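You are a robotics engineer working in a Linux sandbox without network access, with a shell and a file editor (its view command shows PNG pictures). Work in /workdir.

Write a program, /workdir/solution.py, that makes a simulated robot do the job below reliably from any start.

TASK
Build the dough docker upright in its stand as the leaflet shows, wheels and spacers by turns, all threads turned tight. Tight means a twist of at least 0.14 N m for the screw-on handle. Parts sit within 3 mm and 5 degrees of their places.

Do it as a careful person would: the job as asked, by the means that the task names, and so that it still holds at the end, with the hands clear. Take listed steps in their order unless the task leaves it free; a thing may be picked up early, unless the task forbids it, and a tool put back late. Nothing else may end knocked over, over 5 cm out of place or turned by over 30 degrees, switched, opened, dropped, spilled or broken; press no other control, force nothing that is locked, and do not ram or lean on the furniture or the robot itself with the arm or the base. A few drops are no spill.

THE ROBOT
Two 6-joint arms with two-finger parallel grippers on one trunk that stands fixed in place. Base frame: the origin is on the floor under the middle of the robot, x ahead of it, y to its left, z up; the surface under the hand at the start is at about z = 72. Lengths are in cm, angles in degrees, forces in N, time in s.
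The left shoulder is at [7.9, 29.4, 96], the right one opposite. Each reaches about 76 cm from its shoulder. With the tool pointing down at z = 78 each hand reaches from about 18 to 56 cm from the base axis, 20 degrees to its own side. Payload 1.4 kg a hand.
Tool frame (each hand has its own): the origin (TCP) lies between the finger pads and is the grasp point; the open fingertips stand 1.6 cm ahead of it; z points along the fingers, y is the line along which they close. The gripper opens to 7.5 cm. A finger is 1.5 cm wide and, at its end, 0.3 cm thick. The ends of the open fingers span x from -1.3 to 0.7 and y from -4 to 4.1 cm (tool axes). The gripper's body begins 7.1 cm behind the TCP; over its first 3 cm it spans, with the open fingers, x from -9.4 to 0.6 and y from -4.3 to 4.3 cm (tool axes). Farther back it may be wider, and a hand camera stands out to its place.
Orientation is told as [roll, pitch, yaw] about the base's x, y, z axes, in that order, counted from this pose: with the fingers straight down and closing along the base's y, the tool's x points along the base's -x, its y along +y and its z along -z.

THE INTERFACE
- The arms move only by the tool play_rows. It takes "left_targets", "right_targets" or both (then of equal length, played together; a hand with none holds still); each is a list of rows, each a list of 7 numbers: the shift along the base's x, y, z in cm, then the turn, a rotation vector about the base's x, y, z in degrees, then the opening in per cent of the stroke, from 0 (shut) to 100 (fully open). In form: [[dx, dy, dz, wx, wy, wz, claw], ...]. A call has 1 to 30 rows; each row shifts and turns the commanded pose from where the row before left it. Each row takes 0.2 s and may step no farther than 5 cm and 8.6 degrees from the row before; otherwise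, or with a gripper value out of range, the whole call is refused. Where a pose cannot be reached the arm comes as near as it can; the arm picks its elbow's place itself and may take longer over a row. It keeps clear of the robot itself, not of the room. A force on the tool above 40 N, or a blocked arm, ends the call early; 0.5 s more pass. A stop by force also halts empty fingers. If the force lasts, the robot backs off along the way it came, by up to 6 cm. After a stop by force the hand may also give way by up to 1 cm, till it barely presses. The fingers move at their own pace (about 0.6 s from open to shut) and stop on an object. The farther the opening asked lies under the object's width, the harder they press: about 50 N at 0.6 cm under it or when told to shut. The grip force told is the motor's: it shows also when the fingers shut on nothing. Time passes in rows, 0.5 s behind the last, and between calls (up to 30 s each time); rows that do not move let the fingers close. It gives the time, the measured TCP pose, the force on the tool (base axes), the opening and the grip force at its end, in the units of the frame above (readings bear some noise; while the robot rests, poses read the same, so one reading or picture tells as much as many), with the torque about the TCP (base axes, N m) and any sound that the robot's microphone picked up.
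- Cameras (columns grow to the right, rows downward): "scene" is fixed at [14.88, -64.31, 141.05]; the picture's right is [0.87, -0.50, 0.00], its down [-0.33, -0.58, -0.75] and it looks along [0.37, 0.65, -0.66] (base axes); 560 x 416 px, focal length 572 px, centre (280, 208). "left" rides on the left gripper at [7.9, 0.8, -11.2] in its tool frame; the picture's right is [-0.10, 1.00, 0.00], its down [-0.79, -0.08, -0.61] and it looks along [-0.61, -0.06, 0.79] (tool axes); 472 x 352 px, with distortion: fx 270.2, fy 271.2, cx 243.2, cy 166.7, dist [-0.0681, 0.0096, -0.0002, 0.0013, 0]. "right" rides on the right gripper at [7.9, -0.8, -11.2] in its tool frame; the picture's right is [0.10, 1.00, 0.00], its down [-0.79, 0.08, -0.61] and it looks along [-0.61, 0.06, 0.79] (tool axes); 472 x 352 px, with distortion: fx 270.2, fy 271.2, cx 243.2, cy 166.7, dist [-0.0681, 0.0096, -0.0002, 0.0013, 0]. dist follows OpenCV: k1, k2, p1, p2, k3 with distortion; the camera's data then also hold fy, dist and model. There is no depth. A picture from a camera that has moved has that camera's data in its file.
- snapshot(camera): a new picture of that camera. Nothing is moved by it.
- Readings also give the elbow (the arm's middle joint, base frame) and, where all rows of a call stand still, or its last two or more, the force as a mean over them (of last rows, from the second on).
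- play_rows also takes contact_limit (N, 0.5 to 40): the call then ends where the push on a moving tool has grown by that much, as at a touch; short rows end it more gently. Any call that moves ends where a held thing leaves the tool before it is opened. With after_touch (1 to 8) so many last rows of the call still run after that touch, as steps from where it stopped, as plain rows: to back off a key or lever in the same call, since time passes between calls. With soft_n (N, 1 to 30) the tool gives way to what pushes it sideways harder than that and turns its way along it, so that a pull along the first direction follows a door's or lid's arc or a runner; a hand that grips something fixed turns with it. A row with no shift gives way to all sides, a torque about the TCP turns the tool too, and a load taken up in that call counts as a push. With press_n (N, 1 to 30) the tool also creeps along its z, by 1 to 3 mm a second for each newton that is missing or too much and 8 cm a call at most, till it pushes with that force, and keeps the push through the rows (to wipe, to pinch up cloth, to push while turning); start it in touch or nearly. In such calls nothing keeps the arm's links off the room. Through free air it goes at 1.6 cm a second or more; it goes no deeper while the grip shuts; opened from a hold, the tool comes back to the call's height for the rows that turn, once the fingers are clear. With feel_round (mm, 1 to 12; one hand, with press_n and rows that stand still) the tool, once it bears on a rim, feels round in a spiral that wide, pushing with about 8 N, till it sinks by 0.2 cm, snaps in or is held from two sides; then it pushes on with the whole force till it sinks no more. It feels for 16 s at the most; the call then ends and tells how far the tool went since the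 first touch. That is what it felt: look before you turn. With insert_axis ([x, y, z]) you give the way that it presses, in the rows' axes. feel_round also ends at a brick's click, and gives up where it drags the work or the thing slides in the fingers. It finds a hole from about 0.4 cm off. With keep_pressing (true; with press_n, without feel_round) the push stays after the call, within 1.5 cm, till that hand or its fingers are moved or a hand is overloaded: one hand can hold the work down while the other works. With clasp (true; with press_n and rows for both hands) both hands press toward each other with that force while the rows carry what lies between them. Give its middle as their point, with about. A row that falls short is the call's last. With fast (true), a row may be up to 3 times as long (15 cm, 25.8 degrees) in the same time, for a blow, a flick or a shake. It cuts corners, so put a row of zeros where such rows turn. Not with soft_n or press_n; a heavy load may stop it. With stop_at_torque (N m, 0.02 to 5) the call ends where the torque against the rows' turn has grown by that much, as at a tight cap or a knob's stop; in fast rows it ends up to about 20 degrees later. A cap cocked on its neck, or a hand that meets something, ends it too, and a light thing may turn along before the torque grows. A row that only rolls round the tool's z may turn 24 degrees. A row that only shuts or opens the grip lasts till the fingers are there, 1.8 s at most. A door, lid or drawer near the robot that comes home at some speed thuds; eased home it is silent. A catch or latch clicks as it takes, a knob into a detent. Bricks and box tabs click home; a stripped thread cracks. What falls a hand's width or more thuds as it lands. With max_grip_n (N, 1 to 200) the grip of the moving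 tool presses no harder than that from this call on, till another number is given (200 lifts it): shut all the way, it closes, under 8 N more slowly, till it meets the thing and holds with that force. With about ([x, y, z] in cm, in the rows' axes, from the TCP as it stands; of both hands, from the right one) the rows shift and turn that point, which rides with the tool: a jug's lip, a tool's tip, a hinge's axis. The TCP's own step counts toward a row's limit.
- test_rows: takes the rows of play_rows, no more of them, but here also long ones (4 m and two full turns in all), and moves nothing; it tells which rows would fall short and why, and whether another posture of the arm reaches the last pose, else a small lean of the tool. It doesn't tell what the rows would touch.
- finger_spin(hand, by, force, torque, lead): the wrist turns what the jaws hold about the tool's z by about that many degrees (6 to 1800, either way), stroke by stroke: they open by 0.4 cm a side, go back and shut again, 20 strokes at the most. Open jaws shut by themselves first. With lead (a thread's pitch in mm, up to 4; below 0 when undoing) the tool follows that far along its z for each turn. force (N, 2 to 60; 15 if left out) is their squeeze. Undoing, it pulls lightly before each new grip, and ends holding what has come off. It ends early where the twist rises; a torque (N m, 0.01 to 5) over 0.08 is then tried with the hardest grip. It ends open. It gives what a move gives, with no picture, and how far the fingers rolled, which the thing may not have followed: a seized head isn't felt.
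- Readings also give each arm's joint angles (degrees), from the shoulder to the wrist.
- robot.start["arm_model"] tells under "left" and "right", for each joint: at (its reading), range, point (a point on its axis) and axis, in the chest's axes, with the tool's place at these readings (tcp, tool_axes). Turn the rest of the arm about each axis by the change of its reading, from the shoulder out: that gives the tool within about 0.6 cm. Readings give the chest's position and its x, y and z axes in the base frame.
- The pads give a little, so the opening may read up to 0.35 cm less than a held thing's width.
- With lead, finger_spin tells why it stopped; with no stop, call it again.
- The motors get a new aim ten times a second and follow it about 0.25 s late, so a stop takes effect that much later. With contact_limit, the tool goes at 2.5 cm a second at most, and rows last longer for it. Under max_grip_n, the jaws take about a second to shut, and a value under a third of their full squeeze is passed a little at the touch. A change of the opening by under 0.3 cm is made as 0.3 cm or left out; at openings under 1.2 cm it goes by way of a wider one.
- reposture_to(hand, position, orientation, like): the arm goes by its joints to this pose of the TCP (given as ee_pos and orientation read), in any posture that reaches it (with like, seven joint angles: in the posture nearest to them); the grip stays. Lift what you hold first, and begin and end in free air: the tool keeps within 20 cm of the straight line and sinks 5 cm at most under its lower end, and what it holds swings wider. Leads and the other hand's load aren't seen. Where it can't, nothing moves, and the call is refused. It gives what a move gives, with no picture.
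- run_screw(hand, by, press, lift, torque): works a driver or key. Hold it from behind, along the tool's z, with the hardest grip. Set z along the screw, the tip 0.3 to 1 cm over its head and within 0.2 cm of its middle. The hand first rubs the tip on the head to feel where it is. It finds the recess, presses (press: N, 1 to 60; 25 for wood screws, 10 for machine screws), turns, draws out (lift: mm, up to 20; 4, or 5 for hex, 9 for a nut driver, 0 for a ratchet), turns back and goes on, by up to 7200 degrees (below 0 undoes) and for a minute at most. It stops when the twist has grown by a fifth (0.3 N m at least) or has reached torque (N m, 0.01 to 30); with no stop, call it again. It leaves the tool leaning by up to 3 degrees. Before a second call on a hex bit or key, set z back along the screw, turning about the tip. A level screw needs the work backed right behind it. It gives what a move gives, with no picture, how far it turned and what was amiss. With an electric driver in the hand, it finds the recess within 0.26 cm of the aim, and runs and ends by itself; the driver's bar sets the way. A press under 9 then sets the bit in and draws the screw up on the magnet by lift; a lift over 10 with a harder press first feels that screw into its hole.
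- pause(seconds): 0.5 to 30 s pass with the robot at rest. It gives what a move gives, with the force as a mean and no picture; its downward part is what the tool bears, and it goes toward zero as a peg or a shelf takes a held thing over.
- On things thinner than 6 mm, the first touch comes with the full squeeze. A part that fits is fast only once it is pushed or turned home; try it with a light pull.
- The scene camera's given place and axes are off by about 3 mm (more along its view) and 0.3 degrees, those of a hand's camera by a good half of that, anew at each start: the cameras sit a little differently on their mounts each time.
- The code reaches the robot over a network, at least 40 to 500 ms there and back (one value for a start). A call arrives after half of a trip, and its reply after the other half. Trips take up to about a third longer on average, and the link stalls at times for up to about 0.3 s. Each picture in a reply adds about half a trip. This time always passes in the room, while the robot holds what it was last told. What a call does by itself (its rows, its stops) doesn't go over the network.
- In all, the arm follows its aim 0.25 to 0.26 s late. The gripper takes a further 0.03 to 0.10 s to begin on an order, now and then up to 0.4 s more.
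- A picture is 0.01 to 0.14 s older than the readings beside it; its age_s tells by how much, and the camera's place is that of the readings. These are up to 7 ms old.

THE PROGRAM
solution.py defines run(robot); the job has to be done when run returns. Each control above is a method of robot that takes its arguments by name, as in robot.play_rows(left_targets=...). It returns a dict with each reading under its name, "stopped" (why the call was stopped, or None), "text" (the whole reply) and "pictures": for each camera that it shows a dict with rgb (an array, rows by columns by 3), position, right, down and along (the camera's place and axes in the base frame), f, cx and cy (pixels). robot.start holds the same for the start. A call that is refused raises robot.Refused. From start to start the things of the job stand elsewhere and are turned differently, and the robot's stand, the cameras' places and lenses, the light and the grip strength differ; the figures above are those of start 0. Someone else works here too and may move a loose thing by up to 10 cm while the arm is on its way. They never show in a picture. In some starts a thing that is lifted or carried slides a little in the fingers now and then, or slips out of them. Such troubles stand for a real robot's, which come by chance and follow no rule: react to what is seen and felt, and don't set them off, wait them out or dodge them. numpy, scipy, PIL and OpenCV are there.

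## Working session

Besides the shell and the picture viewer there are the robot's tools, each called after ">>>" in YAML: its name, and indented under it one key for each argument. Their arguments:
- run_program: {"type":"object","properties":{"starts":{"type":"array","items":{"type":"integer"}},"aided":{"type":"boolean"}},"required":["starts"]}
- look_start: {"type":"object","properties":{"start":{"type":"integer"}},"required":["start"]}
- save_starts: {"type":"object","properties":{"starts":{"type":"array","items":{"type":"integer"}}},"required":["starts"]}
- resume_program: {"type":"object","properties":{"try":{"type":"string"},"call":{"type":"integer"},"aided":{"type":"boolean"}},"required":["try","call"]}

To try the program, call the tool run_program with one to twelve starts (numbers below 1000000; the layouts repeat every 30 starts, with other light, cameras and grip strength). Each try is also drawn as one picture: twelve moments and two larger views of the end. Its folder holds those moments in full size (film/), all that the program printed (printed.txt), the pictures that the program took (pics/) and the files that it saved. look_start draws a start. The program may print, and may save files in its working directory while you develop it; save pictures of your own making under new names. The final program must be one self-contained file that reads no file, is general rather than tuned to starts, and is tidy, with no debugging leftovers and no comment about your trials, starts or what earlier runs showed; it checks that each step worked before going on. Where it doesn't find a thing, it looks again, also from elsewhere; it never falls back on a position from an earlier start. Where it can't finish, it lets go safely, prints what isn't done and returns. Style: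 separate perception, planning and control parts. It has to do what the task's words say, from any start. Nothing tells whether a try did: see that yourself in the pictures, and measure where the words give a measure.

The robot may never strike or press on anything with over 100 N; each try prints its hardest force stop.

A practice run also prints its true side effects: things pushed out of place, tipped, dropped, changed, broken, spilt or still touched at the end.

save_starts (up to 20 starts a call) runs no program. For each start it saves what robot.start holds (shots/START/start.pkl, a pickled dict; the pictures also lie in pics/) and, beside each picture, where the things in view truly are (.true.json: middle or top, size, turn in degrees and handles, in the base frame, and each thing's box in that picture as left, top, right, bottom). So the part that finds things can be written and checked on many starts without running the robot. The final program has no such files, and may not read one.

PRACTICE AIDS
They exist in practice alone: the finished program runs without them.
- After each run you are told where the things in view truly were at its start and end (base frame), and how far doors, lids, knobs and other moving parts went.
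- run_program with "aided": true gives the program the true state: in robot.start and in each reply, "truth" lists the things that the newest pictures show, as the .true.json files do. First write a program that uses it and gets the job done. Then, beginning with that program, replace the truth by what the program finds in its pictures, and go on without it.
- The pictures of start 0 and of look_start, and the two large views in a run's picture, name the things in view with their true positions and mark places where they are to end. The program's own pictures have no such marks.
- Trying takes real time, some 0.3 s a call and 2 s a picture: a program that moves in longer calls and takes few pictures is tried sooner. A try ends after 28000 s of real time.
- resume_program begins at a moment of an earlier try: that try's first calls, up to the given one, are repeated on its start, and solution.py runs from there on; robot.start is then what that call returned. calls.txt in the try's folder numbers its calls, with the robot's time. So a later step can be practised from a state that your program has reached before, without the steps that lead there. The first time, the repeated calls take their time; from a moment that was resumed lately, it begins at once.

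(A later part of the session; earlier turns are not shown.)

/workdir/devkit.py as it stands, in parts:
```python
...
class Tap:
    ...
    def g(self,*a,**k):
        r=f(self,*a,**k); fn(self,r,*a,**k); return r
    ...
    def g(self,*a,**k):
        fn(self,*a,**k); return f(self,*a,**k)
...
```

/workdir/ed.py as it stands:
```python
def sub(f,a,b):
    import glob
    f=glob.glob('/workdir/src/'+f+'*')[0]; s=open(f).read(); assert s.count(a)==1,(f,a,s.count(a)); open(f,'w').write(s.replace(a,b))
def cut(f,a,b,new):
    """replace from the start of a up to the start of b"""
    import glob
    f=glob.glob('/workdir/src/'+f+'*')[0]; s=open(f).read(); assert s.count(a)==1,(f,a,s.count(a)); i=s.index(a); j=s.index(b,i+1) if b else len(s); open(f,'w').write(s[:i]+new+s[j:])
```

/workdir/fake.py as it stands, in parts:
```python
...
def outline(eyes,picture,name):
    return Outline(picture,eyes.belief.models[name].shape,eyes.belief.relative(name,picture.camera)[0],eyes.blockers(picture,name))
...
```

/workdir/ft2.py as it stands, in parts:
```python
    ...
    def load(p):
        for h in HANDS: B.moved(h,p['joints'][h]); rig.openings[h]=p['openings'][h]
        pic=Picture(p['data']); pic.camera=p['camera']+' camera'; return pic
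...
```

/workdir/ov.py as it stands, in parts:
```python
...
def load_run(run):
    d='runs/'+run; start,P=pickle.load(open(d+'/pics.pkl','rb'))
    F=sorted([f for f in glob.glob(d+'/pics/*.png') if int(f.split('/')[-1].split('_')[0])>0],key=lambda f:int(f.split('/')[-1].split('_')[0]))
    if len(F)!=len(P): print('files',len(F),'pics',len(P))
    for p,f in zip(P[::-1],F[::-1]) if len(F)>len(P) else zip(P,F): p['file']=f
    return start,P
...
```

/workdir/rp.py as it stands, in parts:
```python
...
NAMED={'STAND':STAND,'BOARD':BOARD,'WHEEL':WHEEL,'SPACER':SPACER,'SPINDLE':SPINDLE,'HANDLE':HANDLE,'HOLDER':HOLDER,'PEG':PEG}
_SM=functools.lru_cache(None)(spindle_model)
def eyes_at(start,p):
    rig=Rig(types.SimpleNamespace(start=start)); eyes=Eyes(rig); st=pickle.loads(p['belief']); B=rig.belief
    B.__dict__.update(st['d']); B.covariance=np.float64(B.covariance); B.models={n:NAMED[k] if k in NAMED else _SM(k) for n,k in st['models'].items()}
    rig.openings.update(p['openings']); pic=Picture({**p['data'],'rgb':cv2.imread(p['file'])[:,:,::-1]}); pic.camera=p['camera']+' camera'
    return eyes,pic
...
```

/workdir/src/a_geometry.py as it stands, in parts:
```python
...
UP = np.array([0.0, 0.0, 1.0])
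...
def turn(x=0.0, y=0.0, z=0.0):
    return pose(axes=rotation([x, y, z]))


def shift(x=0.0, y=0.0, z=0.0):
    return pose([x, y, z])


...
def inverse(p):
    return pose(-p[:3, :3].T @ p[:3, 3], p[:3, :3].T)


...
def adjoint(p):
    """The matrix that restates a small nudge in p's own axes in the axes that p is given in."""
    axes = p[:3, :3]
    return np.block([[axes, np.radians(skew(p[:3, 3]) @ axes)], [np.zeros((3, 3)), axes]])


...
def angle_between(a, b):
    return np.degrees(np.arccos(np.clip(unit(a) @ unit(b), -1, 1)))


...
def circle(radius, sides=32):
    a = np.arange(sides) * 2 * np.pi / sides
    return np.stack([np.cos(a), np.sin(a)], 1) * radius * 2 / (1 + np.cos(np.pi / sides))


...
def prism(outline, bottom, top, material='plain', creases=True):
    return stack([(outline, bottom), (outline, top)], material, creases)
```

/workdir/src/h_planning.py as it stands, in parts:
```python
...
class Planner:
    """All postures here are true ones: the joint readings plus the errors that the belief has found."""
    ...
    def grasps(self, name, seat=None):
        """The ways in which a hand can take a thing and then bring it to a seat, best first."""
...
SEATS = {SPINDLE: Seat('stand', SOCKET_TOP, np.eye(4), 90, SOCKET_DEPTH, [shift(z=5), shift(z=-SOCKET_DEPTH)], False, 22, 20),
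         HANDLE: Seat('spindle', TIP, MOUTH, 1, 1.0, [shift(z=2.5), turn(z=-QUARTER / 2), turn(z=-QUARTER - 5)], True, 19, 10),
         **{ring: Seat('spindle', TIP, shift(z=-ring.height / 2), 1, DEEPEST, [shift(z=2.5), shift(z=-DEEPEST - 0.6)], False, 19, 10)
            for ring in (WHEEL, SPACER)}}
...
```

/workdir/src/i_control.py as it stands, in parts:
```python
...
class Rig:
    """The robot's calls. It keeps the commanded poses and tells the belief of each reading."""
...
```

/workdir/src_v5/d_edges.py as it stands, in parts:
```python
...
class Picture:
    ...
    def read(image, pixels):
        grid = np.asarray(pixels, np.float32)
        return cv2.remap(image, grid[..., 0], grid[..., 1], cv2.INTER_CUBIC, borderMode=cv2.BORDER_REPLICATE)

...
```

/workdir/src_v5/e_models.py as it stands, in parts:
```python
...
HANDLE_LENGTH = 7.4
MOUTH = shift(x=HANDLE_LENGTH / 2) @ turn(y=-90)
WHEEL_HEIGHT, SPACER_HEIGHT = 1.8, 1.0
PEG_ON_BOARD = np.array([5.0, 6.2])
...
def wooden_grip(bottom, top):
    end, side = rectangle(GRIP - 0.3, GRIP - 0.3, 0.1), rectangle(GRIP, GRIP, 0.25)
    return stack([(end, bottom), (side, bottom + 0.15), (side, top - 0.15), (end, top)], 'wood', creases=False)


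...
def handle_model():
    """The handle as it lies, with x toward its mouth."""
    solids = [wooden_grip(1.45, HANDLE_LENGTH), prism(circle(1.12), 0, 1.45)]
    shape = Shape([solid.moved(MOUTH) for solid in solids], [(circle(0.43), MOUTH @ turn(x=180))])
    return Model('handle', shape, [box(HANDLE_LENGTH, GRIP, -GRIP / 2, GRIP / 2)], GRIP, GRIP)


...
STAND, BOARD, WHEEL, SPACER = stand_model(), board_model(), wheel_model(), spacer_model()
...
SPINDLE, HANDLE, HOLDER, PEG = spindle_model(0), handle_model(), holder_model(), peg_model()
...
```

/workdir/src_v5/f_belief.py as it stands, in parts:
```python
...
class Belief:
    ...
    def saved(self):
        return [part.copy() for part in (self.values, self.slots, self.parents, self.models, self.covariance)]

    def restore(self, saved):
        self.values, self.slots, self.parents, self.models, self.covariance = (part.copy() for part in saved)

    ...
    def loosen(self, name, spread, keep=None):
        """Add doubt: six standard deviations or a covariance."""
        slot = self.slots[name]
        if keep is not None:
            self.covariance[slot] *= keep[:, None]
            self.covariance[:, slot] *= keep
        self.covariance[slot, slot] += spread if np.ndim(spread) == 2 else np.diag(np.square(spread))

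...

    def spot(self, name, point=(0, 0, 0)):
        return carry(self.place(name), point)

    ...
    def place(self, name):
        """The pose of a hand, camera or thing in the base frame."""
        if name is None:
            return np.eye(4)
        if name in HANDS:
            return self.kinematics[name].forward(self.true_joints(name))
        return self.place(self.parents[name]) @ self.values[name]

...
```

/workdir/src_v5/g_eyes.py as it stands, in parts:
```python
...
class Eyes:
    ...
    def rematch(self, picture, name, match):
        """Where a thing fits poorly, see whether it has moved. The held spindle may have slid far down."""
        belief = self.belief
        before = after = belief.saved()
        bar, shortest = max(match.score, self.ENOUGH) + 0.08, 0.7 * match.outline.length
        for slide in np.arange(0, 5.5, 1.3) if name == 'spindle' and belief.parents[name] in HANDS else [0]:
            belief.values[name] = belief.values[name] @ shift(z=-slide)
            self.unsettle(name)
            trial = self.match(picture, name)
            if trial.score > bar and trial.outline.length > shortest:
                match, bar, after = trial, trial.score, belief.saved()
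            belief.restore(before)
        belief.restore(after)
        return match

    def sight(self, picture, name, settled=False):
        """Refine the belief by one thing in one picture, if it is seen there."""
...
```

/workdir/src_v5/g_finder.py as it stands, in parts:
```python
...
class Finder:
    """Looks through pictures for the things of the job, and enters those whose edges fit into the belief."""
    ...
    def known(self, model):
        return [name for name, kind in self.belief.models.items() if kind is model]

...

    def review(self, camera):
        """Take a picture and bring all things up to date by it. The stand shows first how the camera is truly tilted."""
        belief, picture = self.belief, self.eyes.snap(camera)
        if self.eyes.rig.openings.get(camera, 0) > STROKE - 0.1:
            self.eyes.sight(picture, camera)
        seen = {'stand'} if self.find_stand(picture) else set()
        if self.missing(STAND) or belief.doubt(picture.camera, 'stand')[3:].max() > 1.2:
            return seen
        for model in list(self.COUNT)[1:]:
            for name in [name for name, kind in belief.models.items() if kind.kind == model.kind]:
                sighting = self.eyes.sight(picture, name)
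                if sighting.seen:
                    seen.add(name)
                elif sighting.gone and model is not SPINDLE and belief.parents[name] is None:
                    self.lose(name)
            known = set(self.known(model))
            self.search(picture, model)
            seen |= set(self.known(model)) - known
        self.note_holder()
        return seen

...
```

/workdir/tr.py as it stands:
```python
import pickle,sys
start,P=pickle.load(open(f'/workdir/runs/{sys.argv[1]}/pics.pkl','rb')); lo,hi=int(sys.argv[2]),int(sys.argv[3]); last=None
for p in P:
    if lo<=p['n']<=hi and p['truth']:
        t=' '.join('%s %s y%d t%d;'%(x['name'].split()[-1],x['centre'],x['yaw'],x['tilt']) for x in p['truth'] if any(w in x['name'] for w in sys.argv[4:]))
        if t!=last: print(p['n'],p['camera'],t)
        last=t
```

View /workdir/v/a.png

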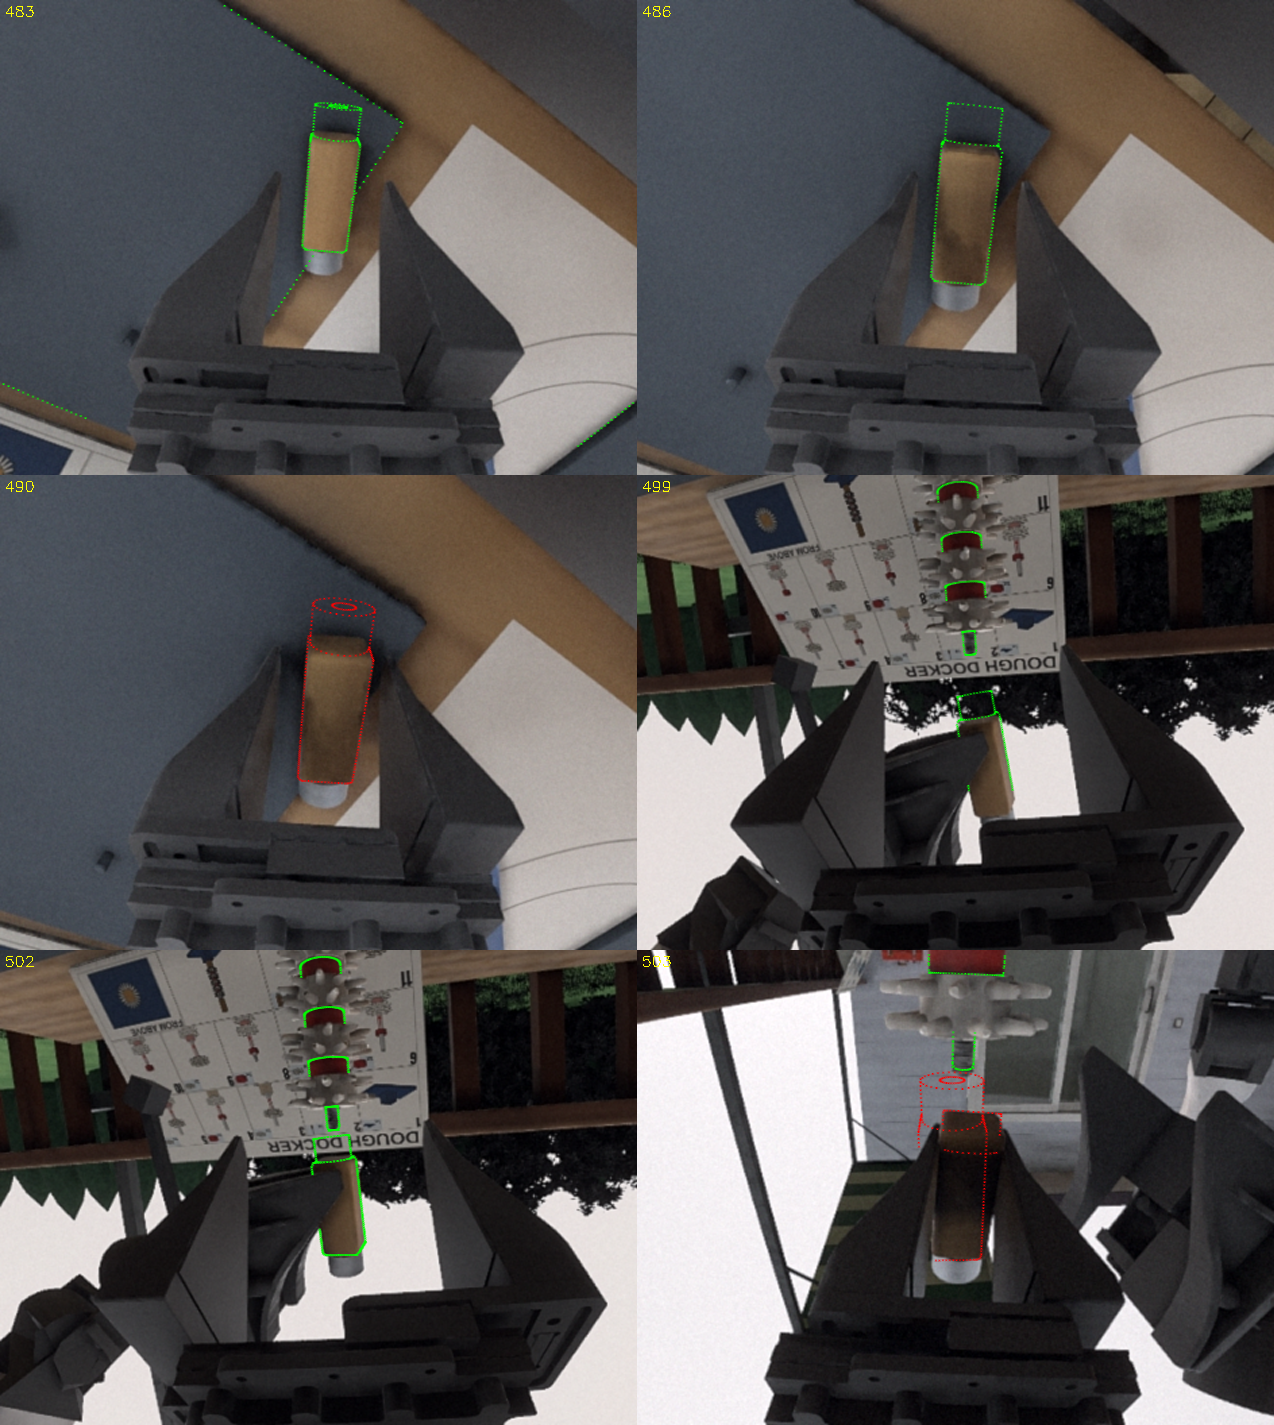

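```bash
cd /workdir && cat rp.py dbg.py; cat src/d_edges.py | sed -n 95,254p
```

```text
"""replay helpers: eyes_at(run,p) gives (eyes,picture) with the belief as it was before that picture"""
exec(open('ov.py').read().split("if __name__")[0])
import types
NAMED={'STAND':STAND,'BOARD':BOARD,'WHEEL':WHEEL,'SPACER':SPACER,'SPINDLE':SPINDLE,'HANDLE':HANDLE,'HOLDER':HOLDER,'PEG':PEG}
_SM=functools.lru_cache(None)(spindle_model)
def eyes_at(start,p):
    rig=Rig(types.SimpleNamespace(start=start)); eyes=Eyes(rig); st=pickle.loads(p['belief']); B=rig.belief
    B.__dict__.update(st['d']); B.covariance=np.float64(B.covariance); B.models={n:NAMED[k] if k in NAMED else _SM(k) for n,k in st['models'].items()}
    rig.openings.update(p['openings']); pic=Picture({**p['data'],'rgb':cv2.imread(p['file'])[:,:,::-1]}); pic.camera=p['camera']+' camera'
    return eyes,pic
def true_in(p,word): return [x for x in p['truth'] or () if x['name'].endswith(word)]
import build; exec(compile(build.source(),'lib','exec'))
import pickle, json, time
from mont import mont
np.set_printoptions(precision=2,suppress=True,linewidth=200)
def overlay(pic,outs,scale=3,crop=True,size=None,pad=12,gamma=1.0):
    im=cv2.resize((255*(pic.rgb[:,:,::-1]/255)**gamma).astype(np.uint8),None,fx=scale,fy=scale,interpolation=cv2.INTER_CUBIC)
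    P=[o.pixels for o in outs if len(o.pixels)]
    for px in P:
        for u in px: cv2.circle(im,tuple(np.round(((u+.5)*scale-.5)*16).astype(int)),12,(0,255,0),-1,cv2.LINE_AA,4)
    if crop and P:
        a=np.vstack(P); c=(a.min(0)+a.max(0))/2; s=(a.max(0)-a.min(0)).max()/2+pad
        im=cv2.getRectSubPix(im,(int(2*s*scale),)*2,tuple(float(v) for v in c*scale))
    if size: im=cv2.resize(im,(size,int(size*im.shape[0]/im.shape[1])),interpolation=cv2.INTER_AREA)
    return im
def truth_of(s):
    T={}
    for c in ['scene','left','right']:
        for t in json.load(open(f'/workdir/shots/{s%30}/pics/000_{c}.true.json'))['things']:
            T[(t['name'],tuple(t['centre']))]=t
    o={}
    for (n,c),t in T.items(): o.setdefault(n,[]).append(t)
    return o
def start_of(s): return pickle.load(open(f'/workdir/shots/{s}/start.pkl','rb'))
def read_pose(r,h): return pose(r[h+'_ee_pos'],Rotation.from_euler('xyz',r[h+'_orientation'],degrees=True).as_matrix()@FINGERS_DOWN)
        for solids, place, margin in blockers:
            back = inverse(place)
            local, eye = carry(back, points), back[:3, 3]
            rays = unit(local - eye)
            for solid in solids:
                toward = solid.middle - eye
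                near = seen & (toward @ toward - (rays @ toward) ** 2 < (solid.radius + 2 * margin) ** 2)
                if near.any():
                    seen[near] = ~solid.hides(local[near], eye, margin)
        return seen

    @staticmethod
    def read(image, pixels):
        grid = np.asarray(pixels, np.float32)
        return cv2.remap(image, grid[..., 0], grid[..., 1], cv2.INTER_CUBIC, borderMode=cv2.BORDER_REPLICATE)

    def field(self, sector, tint):
        """The edge quality everywhere for one of 16 normals, a little widened, less its local mean."""
        key = (sector if any(tint) else sector % 8, tint)
        if key not in self.fields:
            normal = np.float32([np.cos(sector * np.pi / 8), np.sin(sector * np.pi / 8)])
            quality = cv2.GaussianBlur(edge_quality(*self.slopes, self.level, normal, np.float32(tint))[0], (0, 0), 0.8)
            self.fields[key] = np.pad(quality - 0.5 * cv2.blur(quality, (15, 15)), self.PAD)
        return self.fields[key]


def edge_quality(right, down, level, normals, tints):
    """How much colour slopes look like an edge with this outward normal, and their size across it."""
    across = right * normals[..., :1] + down * normals[..., 1:]
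    ones = np.ones(3, np.float32)
    power = (across * across) @ ones
    size = np.sqrt(power) + 1e-6
    aligned = power / ((right * right + down * down) @ ones + 1e-6)
    contrast = power / (power + (0.04 * level) ** 2)
    polarity = 1 - 0.7 * np.clip(4 * ((across * tints) @ ones) / size, 0, 1)
    return contrast * aligned ** 2 * polarity, size


class Outline:
    """The edges of a shape as they appear in a picture from a given place (shape to camera)."""

    def __init__(self, picture, shape, place, blockers=(), most=400):
        index, outer = shape.visible(inverse(place)[:3, 3])
        seen = picture.shows(carry(place, shape.points[index]), blockers)
        self.share = shape.length[index[seen]].sum() / (shape.length[index].sum() + 1e-9)
        step = max(1, int(np.ceil(seen.sum() / most)))
        index, outer = index[seen][::step], outer[seen][::step]
        self.picture, self.points, self.owner = picture, shape.points[index], shape.owner[index]
        self.pixels = picture.project(carry(place, self.points))
        along = picture.project(carry(place, self.points + 0.01 * shape.tangents[index])) - self.pixels
        outward = shape.first[index] + shape.second[index]
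        outward = picture.project(carry(place, self.points + 0.01 * outward)) - self.pixels
        normals = unit(along[:, ::-1] * [1, -1])
        self.normals = normals * np.where((normals * outward).sum(1, keepdims=True) < 0, -1, 1)
        self.tints = shape.tints[index] * outer[:, None]
        self.weights = np.minimum(np.linalg.norm(along, axis=1) * 100 * shape.length[index] * step, 3.0)
        self.length = float(self.weights.sum())

    def find_edges(self, reach):
        """Along each normal: the offsets of the edges in the picture, and their quality."""
        offsets = np.arange(-np.ceil(reach) - 0.5, np.ceil(reach) + 0.75, 0.5)
        pixels = self.pixels[:, None] + offsets[:, None] * self.normals[:, None]
        right, down, level = (Picture.read(image, pixels) for image in (*self.picture.slopes, self.picture.level))
        quality, size = edge_quality(right, down, level, self.normals[:, None], self.tints[:, None])
        before, here, after = size[:, :-2], size[:, 1:-1], size[:, 2:]
        peak = (here >= before) & (here > after)
        fine = 0.25 * (after - before) / np.maximum(2 * here - before - after, 1e-6)
        strongest = ndimage.maximum_filter1d(here, 13, axis=1)
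        return offsets[1:-1] + np.clip(fine, -0.25, 0.25), quality[:, 1:-1] * peak * np.sqrt(here / strongest)

    def support(self):
        """The share of the outline that lies on edges of the picture."""
        if not self.length:
            return 0.0
        offsets, quality = self.find_edges(3)
        met = (np.minimum(1.6 * quality, 1) * np.exp(-0.5 * (offsets / 0.9) ** 2)).max(axis=1)
        return float(met @ self.weights / self.length)

    def slide(self, reach):
        """The mean edge quality under the outline for each shift of up to reach pixels."""
        total = np.zeros((2 * reach + 1,) * 2, np.float32)
        corners = np.round(self.pixels).astype(int) + Picture.PAD - reach
        sectors = np.round(np.arctan2(self.normals[:, 1], self.normals[:, 0]) * 8 / np.pi).astype(int) % 16
        for (x, y), sector, tint, weight in zip(corners, sectors, self.tints, self.weights):
            total += weight * self.picture.field(sector, tuple(tint))[y:y + len(total), x:x + len(total)]
        return total / (self.length + 1e-9)


class Match:
    """A shape laid on its edges in a picture, from an expected place and that place's covariance.

    nudge: how the shape lies off the expected place. covariance: what doubt is left about that.
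    support: the share of its outline that the picture bears out. surprise: how unlikely the nudge was.
    """

    SHORTEST = 25

    def __init__(self, picture, shape, place, covariance, blockers=()):
        self.picture, self.shape, self.place, self.blockers = picture, shape, place, blockers
        self.prior, self.stiffness = covariance, np.linalg.inv(covariance)
        self.nudge, self.covariance, self.support, self.surprise = np.zeros(6), covariance, 0.0, 0.0
        self.outline = self.outline_at(self.nudge)
        best = -1.0
        for start in self.starts() if self.outline.length >= self.SHORTEST else ():
            six, left, outline = self.refine(start)
            support, surprise = outline.support(), six @ self.stiffness @ six
            if outline.length >= self.SHORTEST and support - 0.004 * surprise > best:
                best = support - 0.004 * surprise
                self.nudge, self.covariance, self.outline = six, left, outline
                self.support, self.surprise = support, surprise

    @property
    def score(self):
        return self.support - 0.004 * self.surprise

    def outline_at(self, six, most=400):
        return Outline(self.picture, self.shape, self.place @ nudge(six), self.blockers, most)

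    def starts(self):
        """The likeliest nudges from a coarse search over shifts and the two main changes of outline."""
        flow = self.picture.flow(self.place, self.outline.points)
        slope = flow.mean(0)
        scatter = slope @ self.prior @ slope.T
        gain = self.prior @ slope.T @ np.linalg.inv(scatter)
        reach = min(Picture.PAD, int(3.5 * np.sqrt(np.linalg.eigvalsh(scatter)[-1])) + 1)
        root = (np.eye(6) - gain @ slope) @ np.linalg.cholesky(self.prior)
        across = np.einsum('ni,nij->nj', self.outline.normals, flow) @ root
        _, sizes, ways = np.linalg.svd(across / np.sqrt(len(across)), full_matrices=False)
        counts = np.minimum(sizes[:2] * 1.1, [4, 2]).astype(int)
        if reach <= 4 and not counts.any():
            return [np.zeros(6)]
        shifts = np.stack(np.meshgrid(*[np.arange(-reach, reach + 1)] * 2), axis=-1)
        unlikely = ((shifts @ np.linalg.inv(scatter + np.eye(2))) * shifts).sum(-1)
        found = []
        for steps in itertools.product(*(np.arange(-n, n + 1) * 2.5 / (n + 0.5) for n in counts)):
            six = root @ (steps @ ways[:2])
            outline = self.outline_at(six, 120)
            scores = outline.slide(reach) * min(1.0, 1.5 * outline.share / self.outline.share)
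            scores -= 0.004 * (unlikely + np.square(steps).sum())
            for at in map(tuple, np.argwhere(scores >= np.maximum(ndimage.maximum_filter(scores, 7), 0.7 * scores.max()))):
                found.append((scores[at], six + gain @ shifts[at]))
        found.sort(key=lambda entry: -entry[0])
        return [six for score, six in found[:3] if score >= 0.7 * found[0][0]]

    def refine(self, six):
        normal = self.stiffness
        for width in (2.5, 1.8, 1.2, 0.8, 0.6, 0.6):
            outline = self.outline_at(six)
            if outline.length < self.SHORTEST:
                break
            targets, quality = outline.find_edges(2.5 * width + 1)
            slope = np.einsum('ni,nij->nj', outline.normals, self.picture.flow(self.place @ nudge(six), outline.points))
            weights, step = outline.weights / (4 * width ** 2), np.zeros(6)
            for _ in range(6):
                share = quality * np.exp(-0.5 * ((targets - (slope @ step)[:, None]) / width) ** 2)
                share /= share.sum(1, keepdims=True) + 0.15
                normal = (slope.T * (weights * share.sum(1))) @ slope + self.stiffness
                step = np.linalg.solve(normal, slope.T @ (weights * (share * targets).sum(1)) - self.stiffness @ six)
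            six = nudge_of(nudge(six) @ nudge(step))
        return six, np.linalg.inv(normal), self.outline_at(six)
```

```bash
cd /workdir && python3 - <<'E'
from ed import *
sub('f_','''    def spot(self, name,''','''    def displace(self, name, move):
        """Take a thing to lie elsewhere, by a move in its own axes."""
        slot, change = self.slots[name], adjoint(inverse(move))
        self.values[name] = self.values[name] @ move
        self.covariance[slot] = change @ self.covariance[slot]
        self.covariance[:, slot] = self.covariance[:, slot] @ change.T

    def spot(self, name,''')
sub('g_eyes',"belief.values[name] = belief.values[name] @ shift(z=-slide)","belief.displace(name, shift(z=-slide))")
sub('e_',"""MOUTH = shift(x=HANDLE_LENGTH / 2) @ turn(y=-90)
""","""FERRULE = 1.45
MOUTH = shift(x=HANDLE_LENGTH / 2) @ turn(y=-90)
""")
sub('e_',"[wooden_grip(1.45, HANDLE_LENGTH), prism(circle(1.12), 0, 1.45)]","[wooden_grip(FERRULE, HANDLE_LENGTH), prism(circle(1.12), 0, FERRULE)]")
sub('g_finder','''    def review(self, camera):''','''    def check_ends(self, picture):
        """From afar the handle's two ends look alike. Its ferrule goes to the end at which it fits clearly better."""
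        belief, before, trials = self.belief, self.belief.saved(), []
        for move in (np.eye(4), shift(x=-FERRULE) @ turn(z=180)):
            belief.displace('handle', move)
            belief.loosen('handle', [0.3, 0.2, 0.1, 2, 2, 3])
            match = self.eyes.match(picture, 'handle')
            trials.append((match.score if match.outline.share > 0.7 else np.nan, belief.saved()))
            belief.restore(before)
        (kept, _), (turned, after) = trials
        if turned > max(kept, 0.6) + 0.06:
            belief.restore(after)
        return kept, turned

    def review(self, camera):''')
sub('g_finder','''            return seen
        for model in list''','''            return seen
        if self.known(HANDLE) and belief.parents['handle'] is None:
            self.check_ends(picture)
        for model in list''')
E
cat > he.py <<'E'
exec(open('rp.py').read())
for run in sorted(sum([glob.glob('runs/'+a) for a in sys.argv[1:]],[])):
    run=run[5:]; start,P=load_run(run); out=[]
    for p in P:
        st=pickle.loads(p['belief'])
        if 'handle' not in st['models'] or st['d']['parents']['handle'] or not any(m[0]=='handle' for m in p['marks']): continue
        eyes,pic=eyes_at(start,p); F=Finder(eyes); eyes.sight(pic,'stand')
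        d=np.linalg.norm(eyes.belief.spot('handle')-eyes.belief.spot(pic.camera))
        a,b=F.check_ends(pic)
        if a==a and b==b: out.append('%d@%d %.2f/%.2f%s'%(p['n'],d,a,b,'!!' if b>max(a,.6)+.06 else ''))
    print(run,' '.join(out))
E
python3 he.py '027_*' '025_*'
```

```text
025_start63 15@58 0.77/0.53 17@65 0.88/0.54 27@29 0.88/0.66 33@39 0.81/0.68 171@23 0.81/0.76 477@25 0.81/0.69 561@19 0.79/0.68 564@16 0.80/0.68 567@15 0.77/0.66
025_start64 9@43 0.91/0.62 11@42 0.94/0.63 29@35 0.94/0.62 351@45 0.77/0.66 514@23 0.90/0.53 599@18 0.94/0.68 602@15 0.92/0.55 605@13 0.90/0.55 615@18 0.94/0.67 618@19 0.82/0.67 621@16 0.80/0.66 624@14 0.78/0.73
025_start68 9@41 0.86/0.77 11@41 0.87/0.74 29@34 0.89/0.78 422@19 0.85/0.47 532@19 0.83/0.72 535@16 0.85/0.69
025_start70 9@50 0.91/0.72 27@33 0.92/0.59 33@40 0.92/0.69 35@40 0.91/0.64 37@39 0.94/0.68 197@46 0.73/0.72 489@48 0.92/0.67 491@50 0.92/0.68 555@17 0.90/0.74 558@15 0.86/0.56 563@13 0.88/0.55 578@15 0.85/0.55 582@13 0.87/0.54 592@18 0.92/0.57 595@19 0.83/0.72 598@15 0.75/0.60 601@14 0.76/0.66
025_start75 9@46 0.90/0.65 11@45 0.91/0.69 24@65 0.88/0.73 27@32 0.94/0.61
025_start80 9@52 0.87/0.60 11@50 0.89/0.55 29@37 0.83/0.66 33@35 0.91/0.76 289@30 0.84/0.67 344@59 0.64/0.55 349@59 0.63/0.56 387@19 0.89/0.61 389@22 0.90/0.52 391@32 0.82/0.59 469@19 0.86/0.70 518@52 0.87/0.72 520@51 0.86/0.58 522@50 0.85/0.59 524@120 0.77/0.66 561@18 0.77/0.69 564@15 0.83/0.70 570@14 0.80/0.68
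025_start84 11@38 0.92/0.85 15@65 0.83/0.60 29@31 0.93/0.80 443@19 0.81/0.68 446@16 0.73/0.58 450@14 0.66/0.60
025_start87 9@40 0.92/0.63 11@39 0.94/0.63 29@34 0.92/0.61 363@20 0.80/0.65 498@19 0.79/0.62 500@19 0.87/0.71 503@16 0.78/0.67 506@14 0.70/0.61 516@18 0.76/0.66 518@19 0.78/0.68 521@15 0.75/0.67 524@14 0.71/0.70
027_start104 10@39 0.93/0.80 13@62 0.73/0.75 27@33 0.92/0.80 214@74 0.54/0.51 252@18 0.82/0.73 406@62 0.78/0.66 415@40 0.86/0.79 417@39 0.91/0.81 419@82 0.86/0.62 464@19 0.86/0.71 467@16 0.76/0.68
027_start105 8@46 0.94/0.67 10@45 0.91/0.64 22@65 0.81/0.69 25@31 0.94/0.57 315@22 0.91/0.56 442@23 0.93/0.52 552@15 0.91/0.58 558@13 0.92/0.56 568@17 0.96/0.74 571@19 0.85/0.69 574@15 0.81/0.66 577@14 0.77/0.72
027_start111 15@57 0.87/0.71 20@44 0.85/0.74 29@40 0.87/0.72 46@46 0.79/0.51 301@23 0.87/0.68 428@22 0.86/0.67 491@56 0.87/0.71 496@44 0.85/0.73 498@48 0.81/0.73 500@48 0.85/0.65 545@19 0.89/0.71 548@16 0.86/0.70 553@14 0.78/0.69
027_start117 8@41 0.92/0.68 10@39 0.92/0.66 27@34 0.93/0.65 322@25 0.80/0.51 403@20 0.82/0.66 508@18 0.90/0.74 511@15 0.91/0.58 516@13 0.90/0.56 526@18 0.94/0.60 529@19 0.83/0.73 532@16 0.80/0.70 535@14 0.77/0.77
027_start93 10@47 0.78/0.65 13@58 0.75/0.51 15@65 0.82/0.54 25@28 0.87/0.62 30@39 0.79/0.67 132@23 0.76/0.72 472@24 0.83/0.70 573@19 0.79/0.68 576@15 0.77/0.66 579@14 0.77/0.59
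027_start96 10@40 0.81/0.62 25@28 0.74/0.67 27@37 0.65/0.43 354@25 0.75/0.58 368@19 0.84/0.74 373@19 0.88/0.77 494@18 0.89/0.72 601@18 0.74/0.69 604@15 0.64/0.55 607@14 0.67/0.53 618@19 0.72/0.63 621@18 0.80/0.69 624@16 0.77/0.69 627@15 0.79/0.66
027_start98 8@41 0.85/0.76 10@40 0.88/0.76 27@34 0.87/0.77 339@70 0.78/0.62 487@18 0.86/0.70 490@15 0.87/0.74 493@14 0.79/0.64
027_start99 8@42 0.64/0.85!! 13@49 0.73/0.93!! 20@37 0.78/0.88!! 483@19 0.58/0.90!! 486@16 0.58/0.84!! 490@14 0.49/0.77!! 553@19 0.80/0.64 556@16 0.75/0.61 561@14 0.71/0.55
```

```bash
cd /workdir && python3 - <<'E'
from ed import *
sub('g_finder',"""            belief.restore(after)
        return kept, turned
""","""            belief.restore(after)
""")
E
awk '$1>=300 && $1<=325' runs/027_start104/log.txt | cut -c1-150; python3 tr.py 027_start104 0 330 wheel | tail -4; awk '$1>=420 && $1<=440' runs/027_start96/log.txt | cut -c1-150;  awk '$1>=222 && $1<=246' runs/027_start99/log.txt | cut -c1-150 | grep -v trim
```

```text
 300  420.4   go straight right [35.92 -5.69 94.27] miss [-0.11  0.04 -0.09] F [ 0.1 -0.6  2.1] Tz 0.0 w 2.28
 301  420.4    see left spacer 2 ok 0.68/0.70 len 51 share 0.44 surp 0 [-0.11  0.04 -0.02 -2.02  1.85 -0.13]
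 301  420.4    see left spindle ok 0.86 len 157 share 0.38 surp 1 [ 0.03 -0.01  0.03  0.23 -0.13  0.38]
 301  420.4  OFF push [-0.06  0.12 -2.6 ] tilt 0.3 yaw -10.0 [0.08 0.1  0.06]
 302  423.3   go straight right [35.97 -5.85 90.22] miss [ 0.01 -0.02 -0.  ] F [-0.1 -0.5  2. ] Tz -0.01 w 2.28
 303  423.3    see left spacer 2 ok 0.85 len 51 share 0.43 surp 1 [-0.08  0.23 -0.16  0.39 -0.38 -0.14]
 303  423.3    see left spindle ok 0.84 len 74 share 0.19 surp 0 [ 0.01  0.    0.04  0.13 -0.05  0.42]
 303  423.3  OFF push [-0.04 -0.04 -6.74] tilt 0.7 yaw -10.1 [0.09 0.11 0.07]
 305  426.4   go straight right [33.02 -8.11 96.37] miss [-0.18 -0.07  0.15] F [ 0.6 -1.2 -2.3] Tz -0.02 w 3.88
 305  426.4 SHOWS top ring right
 306  426.4    see right stand ok 0.77 len 113 share 0.10 surp 3 [-0.13  0.18  0.    0.09  0.14 -0.01]
 306  426.4    see right spindle ok 0.63/0.63 len 283 share 0.60 surp 1 [-0.1   0.05  0.02  0.04 -0.26  0.26]
 306  426.4    see right top ring ok 0.88 len 100 share 0.58 surp 1 [ 0.02  0.06 -0.02 -0.24  0.12  2.9 ]
 307  430.6   go visit left [ 30.06  33.14 100.97] miss [ 0.05  0.14 -0.03] F [-2.3 -0.6 -1.9] Tz -0.01 w 7.48
 308  433.6   go visit right [ 29.9  -32.95 101.  ] miss [-0.1   0.06 -0.  ] F [1.9 0.3 0.2] Tz -0.04 w 3.88
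 308  433.6 STEP wheel 6
 308  433.6 VIEWS wheel
 308  433.6 SAY no hand can get at the wheel.
 308  433.6 VIEWS wheel
 308  433.6 PICK wheel 4 left cost 0.18 [27.23 14.45 73.76] slope 20 tilt 31 
 309  439.3   go visit left [27.06 14.75 79.82] miss [ 0.1  -0.03 -0.1 ] F [ 3.  -1.2  0.2] Tz -0.02 w 7.18
 310  439.3    see left stand ok 0.82 len 414 share 0.50 surp 17 [-0.13 -0.69 -0.19 -0.38  0.46 -0.45]
 310  439.3    see left board 1 ok 0.87 len 241 share 0.27 surp 1 [-0.05 -0.06  0.   -0.01  0.08  0.16]
 310  439.3    see left wheel 4 ok 0.69/0.69 len 701 share 1.00 surp 1 [ 0.08  0.28 -0.41  1.35 -1.07 -1.23]
 311  442.1   go straight left [26.77 15.24 78.07] miss [-0.08  0.03 -0.15] F [-1.3  1.3  1.6] Tz 0.02 w 7.18
 312  443.2   go straight left [26.9  15.12 76.18] miss [ 0.05 -0.09 -0.04] F [-0.9  1.5  2.7] Tz 0.03 w 7.18
 313  443.2    see left wheel 4 ok 0.57/0.57 len 750 share 1.00 surp 0 [-0.03 -0.1  -0.03  0.28 -0.17  0.12]
 314  444.5   go straight left [26.77 15.25 74.89] miss [-0.08  0.04 -0.12] F [-1.2  0.4  1.3] Tz 0.04 w 7.18
 315  445.4   go trim left [26.77 15.23 74.71] miss [-0.07  0.04 -0.  ] F [-1.6  0.4  1.8] Tz 0.0 w 7.18
 316  445.4    see left wheel 4 ok 0.60/0.60 len 761 share 1.00 surp 0 [-0.07 -0.16 -0.04 -0.13 -0.05 -0.05]
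 317  447.4   grip left True 5.28
 318  448.9   go straight left [26.79 15.24 79.56] miss [-0.   -0.02 -0.1 ] F [ 0.2  0.3 -3.7] Tz -0.03 w 5.28
 319  448.9    see left wheel 4 ok 0.76 len 715 share 0.94 surp 1 [-0.06 -0.13 -0.07 -0.33 -0.03 -0.25]
 319  448.9 HELD wheel 4 [-0.15 -0.01  0.08 -0.06 -0.65  0.45] [-2.31  0.36 -0.03  1.09 -0.92 -2.91]
 319  448.9 PRESENT
 320  454.1   go visit left [35.34 -4.72 99.93] miss [-0.44 -0.08  0.16] F [ 1.3 -0.1  0.2] Tz 0.01 w 5.28
 321  454.1    see left wheel 4 ok 0.69/0.69 len 714 share 0.94 surp 0 [-0.    0.01  0.02 -0.17  0.04  0.03]
 321  454.1    see left spindle ok 0.66/0.66 len 318 share 0.50 surp 2 [ 0.2   0.19  0.23 -0.48  0.21  3.4 ]
 322  457.9   go visit right [ 28.26 -15.42  99.15] miss [-0.01  0.11  0.37] F [1.7 0.4 0.2] Tz -0.08 w 7.48
 323  457.9    see right spindle ok 0.74/0.74 len 290 share 0.60 surp 0 [-0.14  0.   -0.03  0.02  0.14  2.48]
 323  457.9    see right wheel 4 ok 0.62/0.62 len 254 share 0.70 surp 1 [-0.21  0.08  0.09 -0.13 -1.8   0.23]
 323  457.9 ENGAGE
 324  459.6   go straight left [35.66 -4.73 97.11] miss [-0.21 -0.11 -0.14] F [-3.1  1.9 -0.8] Tz 0.07 w 5.28
 325  460.4   go trim left [35.95 -4.52 96.92] miss [ 0.09  0.13 -0.22] F [-1.7  2.7  0. ] Tz 0.01 w 5.28
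321 left wheel [35.0, -6.1, 98.7] y124 t0; wheel [35.7, -5.8, 87.1] y92 t0; wheel [52.5, 39.5, 73.6] y-94 t22; wheel [35.7, -5.8, 81.5] y153 t0; wheel [35.7, -5.9, 84.3] y129 t0; board [35.5, 29.0, 72.5] y-90 t0;
323 right wheel [34.9, -6.2, 98.7] y124 t0; wheel [35.7, -5.8, 87.1] y92 t0; wheel [52.5, 39.5, 73.6] y-94 t22; wheel [35.7, -5.8, 81.5] y153 t0; wheel [35.7, -5.9, 84.3] y129 t0; board [35.5, 29.0, 72.5] y-90 t0;
327 right wheel [35.5, -6.0, 95.9] y124 t0; wheel [35.7, -5.8, 87.1] y92 t0; wheel [52.5, 39.5, 73.6] y-94 t22; wheel [35.7, -5.8, 81.5] y153 t0; wheel [35.7, -5.9, 84.3] y129 t0; board [35.5, 29.0, 72.5] y-90 t0;
328 left wheel [35.6, -6.0, 95.9] y124 t0; wheel [35.7, -5.8, 87.1] y92 t0; wheel [52.5, 39.5, 73.6] y-94 t22; wheel [35.7, -5.8, 81.5] y153 t0; wheel [35.7, -5.9, 84.3] y129 t0; board [35.5, 29.0, 72.5] y-90 t0;
 420  686.2    see left spacer 1 ok 0.72/0.73 len 46 share 0.39 surp 1 [-0.3  -0.03 -0.1  -1.02  0.9  -0.13]
 420  686.2    see left spindle ok 0.72/0.72 len 45 share 0.12 surp 0 [-0.09 -0.03 -0.09  0.13  0.56 -0.31]
 420  686.2  OFF push [ 0.05  0.02 -6.65] tilt 0.2 yaw -18.9 [0.13 0.08 0.08]
 422  690.2   go straight right [ 28.21 -13.21  96.08] miss [ 0.01 -0.12 -0.03] F [ 0.1  1.3 -1.4] Tz 0.01 w 3.84
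 422  690.2 SHOWS top ring right
 423  690.2    see right stand ok 0.84 len 134 share 0.14 surp 2 [-0.09 -0.26  0.14 -0.41 -0.04 -0.23]
 423  690.2    see right spindle ok 0.59/0.60 len 277 share 0.54 surp 11 [ 0.18  0.26  0.12 -0.94 -1.12 -7.03]
 423  690.2    see right top ring ok 0.67/0.73 len 88 share 0.50 surp 1 [ 0.23 -0.24 -0.2   0.6  -3.06  2.45]
 424  695.7   go visit left [ 30.9   33.59 100.8 ] miss [ 0.9   0.59 -0.2 ] F [-2.8 -0.7 -2.3] Tz 0.0 w 7.48
 425  698.8   go visit right [ 30.   -33.01 101.06] miss [ 0.   -0.01  0.06] F [-2.6  0.9 -2.9] Tz -0.03 w 3.84
 426  699.9   go visit left [ 29.99  33.58 100.41] miss [-0.01  0.58 -0.59] F [ 5.3 -0.6  2.9] Tz -0.07 w 7.48
 426  699.9 STEP wheel 6
 426  699.9 VIEWS wheel
 426  699.9 SAY no hand can get at the wheel.
 426  699.9 VIEWS wheel
 426  699.9 PICK wheel 3 left cost 0.04 [42.27  9.12 73.9 ] slope 0 tilt 31 
 427  705.8   go visit left [41.02  9.51 79.58] miss [-0.6  -0.01 -0.29] F [-0.5  1.   1.3] Tz -0.02 w 7.16
 428  705.8    see left stand ok 0.66/0.68 len 329 share 0.33 surp 2 [ 0.4   0.    0.26 -0.19  0.31 -0.25]
 428  705.8    see left board 0 ok 0.95/0.96 len 272 share 0.31 surp 3 [-0.63  0.69  0.04 -0.05  0.03  1.18]
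 428  705.8    see left board 1 ok 0.98 len 157 share 0.37 surp 1 [ 0.01 -0.18 -0.05  0.09  0.1   0.2 ]
 428  705.8    see left wheel 3 ok 0.71/0.73 len 692 share 1.00 surp 2 [ 0.85 -0.77 -0.13  0.08  0.38  0.74]
 429  709.6   go straight left [43.15  8.6  78.63] miss [ 0.54 -0.38  0.36] F [-0.8  1.2  1. ] Tz -0.02 w 7.16
 430  711.0   go straight left [42.1   9.21 75.8 ] miss [-0.51  0.23 -0.46] F [-0.8  1.1  1.8] Tz 0.0 w 7.16
 431  711.0    see left wheel 3 ok 0.69/0.69 len 746 share 1.00 surp 0 [ 0.18  0.17  0.15 -0.33 -0.16  0.26]
 432  713.0   go straight left [42.4   9.38 74.88] miss [-0.19  0.36 -0.23] F [-2.6  0.9  2.2] Tz -0.03 w 7.16
 433  714.1   go trim left [42.59  8.99 74.9 ] miss [ 0.01 -0.05  0.08] F [-1.1  0.8  1.8] Tz 0.03 w 7.16
 434  714.1    see left wheel 3 ok 0.68/0.68 len 743 share 1.00 surp 0 [-0.04 -0.03  0.08  0.02  0.03 -0.29]
 435  716.8   grip left True 5.32
 436  718.5   go straight left [42.73  9.02 80.54] miss [ 0.16 -0.06  0.78] F [ 0.5 -0.3 -2.1] Tz -0.01 w 5.32
 437  718.5    see left wheel 3 ok 0.75/0.75 len 699 share 0.94 surp 0 [ 0.    0.03 -0.09 -0.44  0.01 -0.22]
 437  718.5 HELD wheel 3 [ 0.02 -0.    0.02 -0.01  0.24 -0.31] [-1.94 -0.74  1.64  5.05 -0.73 -1.3 ]
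 437  718.5 PRESENT
 438  723.4   go visit left [ 30.63 -10.31  99.66] miss [-0.34 -0.23 -0.19] F [-2.2  2.7 -2.8] Tz 0.04 w 5.32
 439  723.4    see left wheel 3 ok 0.69/0.69 len 700 share 0.94 surp 0 [-0.03  0.03  0.01  0.17  0.31 -0.36]
 439  723.4    see left spindle ok 0.71/0.71 len 290 share 0.48 surp 4 [ 0.27 -0.09  0.2   0.46 -0.34 -8.82]
 440  728.1   go visit right [ 24.45 -22.34  98.79] miss [0.05 0.02 0.03] F [ 1.3 -1.7  2.4] Tz -0.03 w 7.44
 224  269.3    see left spacer 0 ok 0.76 len 53 share 0.51 surp 0 [-0.1   0.03 -0.09 -0.01  0.2   0.02]
 224  269.3    see left spindle ok 0.82 len 223 share 0.51 surp 0 [ 0.04  0.   -0.01  0.08 -0.07  2.43]
 224  269.3    see right spacer 0 ok 0.84 len 182 share 0.73 surp 0 [ 0.02  0.01 -0.01  0.11 -0.04  0.01]
 224  269.3    see right spindle ok 0.87 len 256 share 0.47 surp 0 [ 0.04  0.   -0.01 -0.05 -0.07 -0.6 ]
 224  269.3  OFF keep_in_sight [-0.11 -0.05  0.16] tilt 0.8 yaw -0.2 [0.04 0.03 0.04]
 228  271.1    see left spacer 0 ok 0.73/0.74 len 52 share 0.50 surp 0 [-0.02  0.02 -0.03 -0.83 -0.58 -0.07]
 228  271.1    see left spindle ok 0.84 len 224 share 0.51 surp 0 [ 0.03 -0.04 -0.01  0.04 -0.08  3.84]
 228  271.1    see right spacer 0 ok 0.85 len 184 share 0.74 surp 0 [-0.01  0.    0.    0.02 -0.01  0.06]
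 228  271.1    see right spindle ok 0.86 len 255 share 0.47 surp 0 [-0.01 -0.01 -0.01 -0.02 -0.03  2.31]
 228  271.1  OFF keep_in_sight [ 0.03 -0.02  0.23] tilt 0.4 yaw -0.4 [0.04 0.02 0.03]
 229  272.9   go lower right [38.59  5.4  95.92] miss [-0.08  0.02 -0.12] F [-1.2 -0.3 -0.4] Tz 0.0 w 2.31
 231  272.9    see left spacer 0 ok 0.73/0.70 len 47 share 0.41 surp 0 [-0.02 -0.07  0.08 -0.07 -0.02  0.02]
 231  272.9    see left spindle ok 0.87 len 192 share 0.44 surp 0 [ 0.01 -0.01 -0.03  0.09 -0.04 -2.49]
 231  272.9    see right spacer 0 ok 0.81 len 182 share 0.73 surp 0 [ 0.02 -0.   -0.01  0.18  0.09 -0.01]
 231  272.9    see right spindle ok 0.88 len 225 share 0.42 surp 1 [-0.1  -0.05  0.04 -0.11  0.23 -2.17]
 231  272.9  OFF engage [ 0.04  0.04 -0.81] tilt 1.6 yaw -0.4 [0.05 0.03 0.04]
 232  274.4   go straight right [39.04  5.66 95.57] miss [0.42 0.26 1.3 ] F [3.9 4.1 4.2] Tz -0.02 w 2.31
 233  274.4    see left spacer 0 ok 0.76 len 54 share 0.51 surp 1 [ 0.02 -0.05 -0.18  0.02  0.12  0.03]
 233  274.4    see left spindle ok 0.86 len 180 share 0.40 surp 15 [-0.01 -0.07  0.02  0.06  1.36 -1.31]
 233  274.4  OFF push [ 0.12 -0.08 -1.33] tilt 2.9 yaw -0.2 [0.06 0.12 0.06]
 234  275.3   go straight right [38.85  5.85 96.07] miss [-0.11  0.17  0.31] F [-2.2 -1.9 -1.2] Tz 0.0 w 2.31
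 235  276.9   go straight right [39.12  5.81 95.43] miss [0.18 0.14 1.15] F [0.7 0.2 8.3] Tz 0.0 w 2.31
 236  276.9    see left spacer 0 ok 0.78 len 49 share 0.45 surp 0 [-0.   -0.05  0.02 -0.03 -0.28 -0.02]
 236  276.9    see left spindle ok 0.91 len 178 share 0.40 surp 2 [-0.05 -0.01 -0.04  0.07  0.49 -0.87]
 236  276.9  OFF push [ 0.12 -0.03 -1.29] tilt 1.4 yaw -0.0 [0.06 0.17 0.07]
 237  277.9   go straight right [38.89  5.58 96.  ] miss [-0.19 -0.2   0.21] F [-4.8 -4.5 -2.6] Tz 0.0 w 2.31
 238  279.4   go straight right [39.15  5.83 95.49] miss [0.12 0.07 1.21] F [0.3 1.6 9.2] Tz -0.01 w 2.31
 239  279.4    see left spacer 0 ok 0.78 len 49 share 0.45 surp 0 [ 0.   -0.09 -0.01 -0.04 -0.4  -0.01]
 239  279.4    see left spindle ok 0.90 len 179 share 0.40 surp 0 [-0.03 -0.03 -0.02  0.04  0.12  0.13]
 239  279.4  OFF push [ 0.13 -0.02 -1.27] tilt 1.2 yaw -0.1 [0.06 0.2  0.08]
 240  280.4   go straight right [38.89  5.73 96.21] miss [-0.21 -0.06  0.39] F [-5.5 -5.9 -3. ] Tz 0.07 w 2.31
 241  282.2   go straight right [ 39.22   5.83 100.04] miss [0.02 0.   0.26] F [-4.7 -4.4 -2.6] Tz -0.02 w 2.31
 241  282.2 SAY the spacer hangs on the shoulder of the spindle.
 241  282.2 PRESENT
 242  282.9   go visit right [ 39.38   5.89 100.03] miss [0.18 0.06 0.25] F [3.4 3.4 2. ] Tz -0.02 w 2.31
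 243  282.9    see right spacer 0 ok 0.83 len 184 share 0.74 surp 0 [ 0.02 -0.   -0.02 -0.23  0.62  0.  ]
 243  282.9    see right spindle ok 0.85 len 181 share 0.33 surp 3 [-0.59 -0.08 -0.19 -0.02  0.57 -0.38]
 244  284.0   go visit left [30.81 16.19 98.5 ] miss [ 0.05  0.2  -0.18] F [-3.  -0.5 -1.9] Tz 0.04 w 7.5
 245  284.0    see left spindle ok 0.77/0.80 len 254 share 0.58 surp 3 [ 0.15  0.11 -0.09  0.33 -1.47 -2.01]
 245  284.0    see left spacer 0 ok 0.84 len 50 share 0.79 surp 2 [-0.02  0.18 -0.21  0.03  0.29 -0.02]
 245  284.0 ENGAGE
 246  285.4   go straight right [39.03  4.96 97.05] miss [ 0.01 -0.17 -0.21] F [1.2 1.2 0.5] Tz -0.04 w 2.31
```

```bash
cd /workdir && cat > kn.py <<'E'
exec(open('rp.py').read())
for f in sys.argv[1:]:
    st=pickle.load(open(f,'rb')); rig=Rig(types.SimpleNamespace(start=st['start'])); B=rig.belief
    B.__dict__.update(st['B']['d']); B.models={n:NAMED[k] if k in NAMED else _SM(k) for n,k in st['B']['models'].items()}
    print(f); P=Planner(B,rig.openings)
    for n,m in B.models.items():
        print('  ',n,B.spot(n),'slope %.0f'%angle_between(UP,B.place(n)[:3,2]), [[(g.hand,round(g.cost,1)) for g in P.grasps(n,s)[:1]] for s in (SEATS[m],None)] if m in (WHEEL,SPACER,HANDLE) else '')
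E
python3 kn.py runs/027_start104/state_308.pkl runs/027_start96/state_426.pkl; grep -n 'find wheel.*ok' runs/027_start104/log.txt;  grep -n 'find wheel.*ok' runs/027_start96/log.txt
```

```text
runs/027_start104/state_308.pkl
   stand [36.31 -5.51 71.9 ] slope 1 
   board 0 [ 35.73 -28.38  72.01] slope 0 
   spindle [36.36 -5.48 73.17] slope 0 
   holder [ 37.93 -35.42  73.02] slope 0 
   wheel 0 [27.16 14.86 73.55] slope 21 [[], []]
   peg [ 40.64 -22.1   72.96] slope 0 
   spacer 3 [ 22.67 -16.33  73.34] slope 6 [[], [('right', np.float64(2.5))]]
   handle [ 31.65 -29.59  74.22] slope 0 [[('right', np.float64(2.9))], [('right', np.float64(0.3))]]
   board 1 [35.57 29.73 71.93] slope 0 
   wheel 4 [27.23 14.45 73.76] slope 20 [[], []]
runs/027_start96/state_426.pkl
   stand [ 31.16 -10.64  71.89] slope 1 
   wheel 2 [42.29  9.09 73.87] slope 1 [[], []]
   board 0 [32.93 17.78 71.98] slope 0 
   spindle [ 31.11 -10.63  73.2 ] slope 1 
   holder [ 36.19 -47.49  73.02] slope 0 
   wheel 3 [42.27  9.12 73.9 ] slope 0 [[], []]
   handle [ 35.37 -29.47  74.3 ] slope 1 [[('right', np.float64(4.0))], [('right', np.float64(0.3))]]
   board 1 [ 33.14 -41.14  72.02] slope 0 
   peg [ 37.18 -34.27  72.99] slope 0 
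   spacer 2 [ 20.33 -32.41  73.52] slope 9 [[], [('right', np.float64(2.4))]]
13:   6   10.7    find wheel [27.3 14.6 74.5] 0.60 ok
14:   6   10.7    find wheel [25.8  31.25 74.5 ] 0.70 ok
15:   6   10.7    find wheel [36.   32.75 74.5 ] 0.68 ok
48:  13   29.1    find wheel [46.5 21.5 74.5] 0.78 ok
95:  25   55.5    find wheel [29.25 13.7  74.5 ] 0.61 ok
819: 425  598.7    find wheel [52.5 40.4 74.5] 0.69 ok
11:   6   11.8    find wheel [24.45  9.5  74.5 ] 0.71 ok
12:   6   11.8    find wheel [27.3 18.8 74.5] 0.75 ok
13:   6   11.8    find wheel [43.95  9.5  74.5 ] 0.72 ok
25:   8   20.3    find wheel [40.35  8.3  74.5 ] 0.61 ok
47:  13   33.9    find wheel [44.4 27.2 74.5] 0.80 ok
942: 531  871.9    find wheel [36.3 21.8 74.5] 0.75 ok
```

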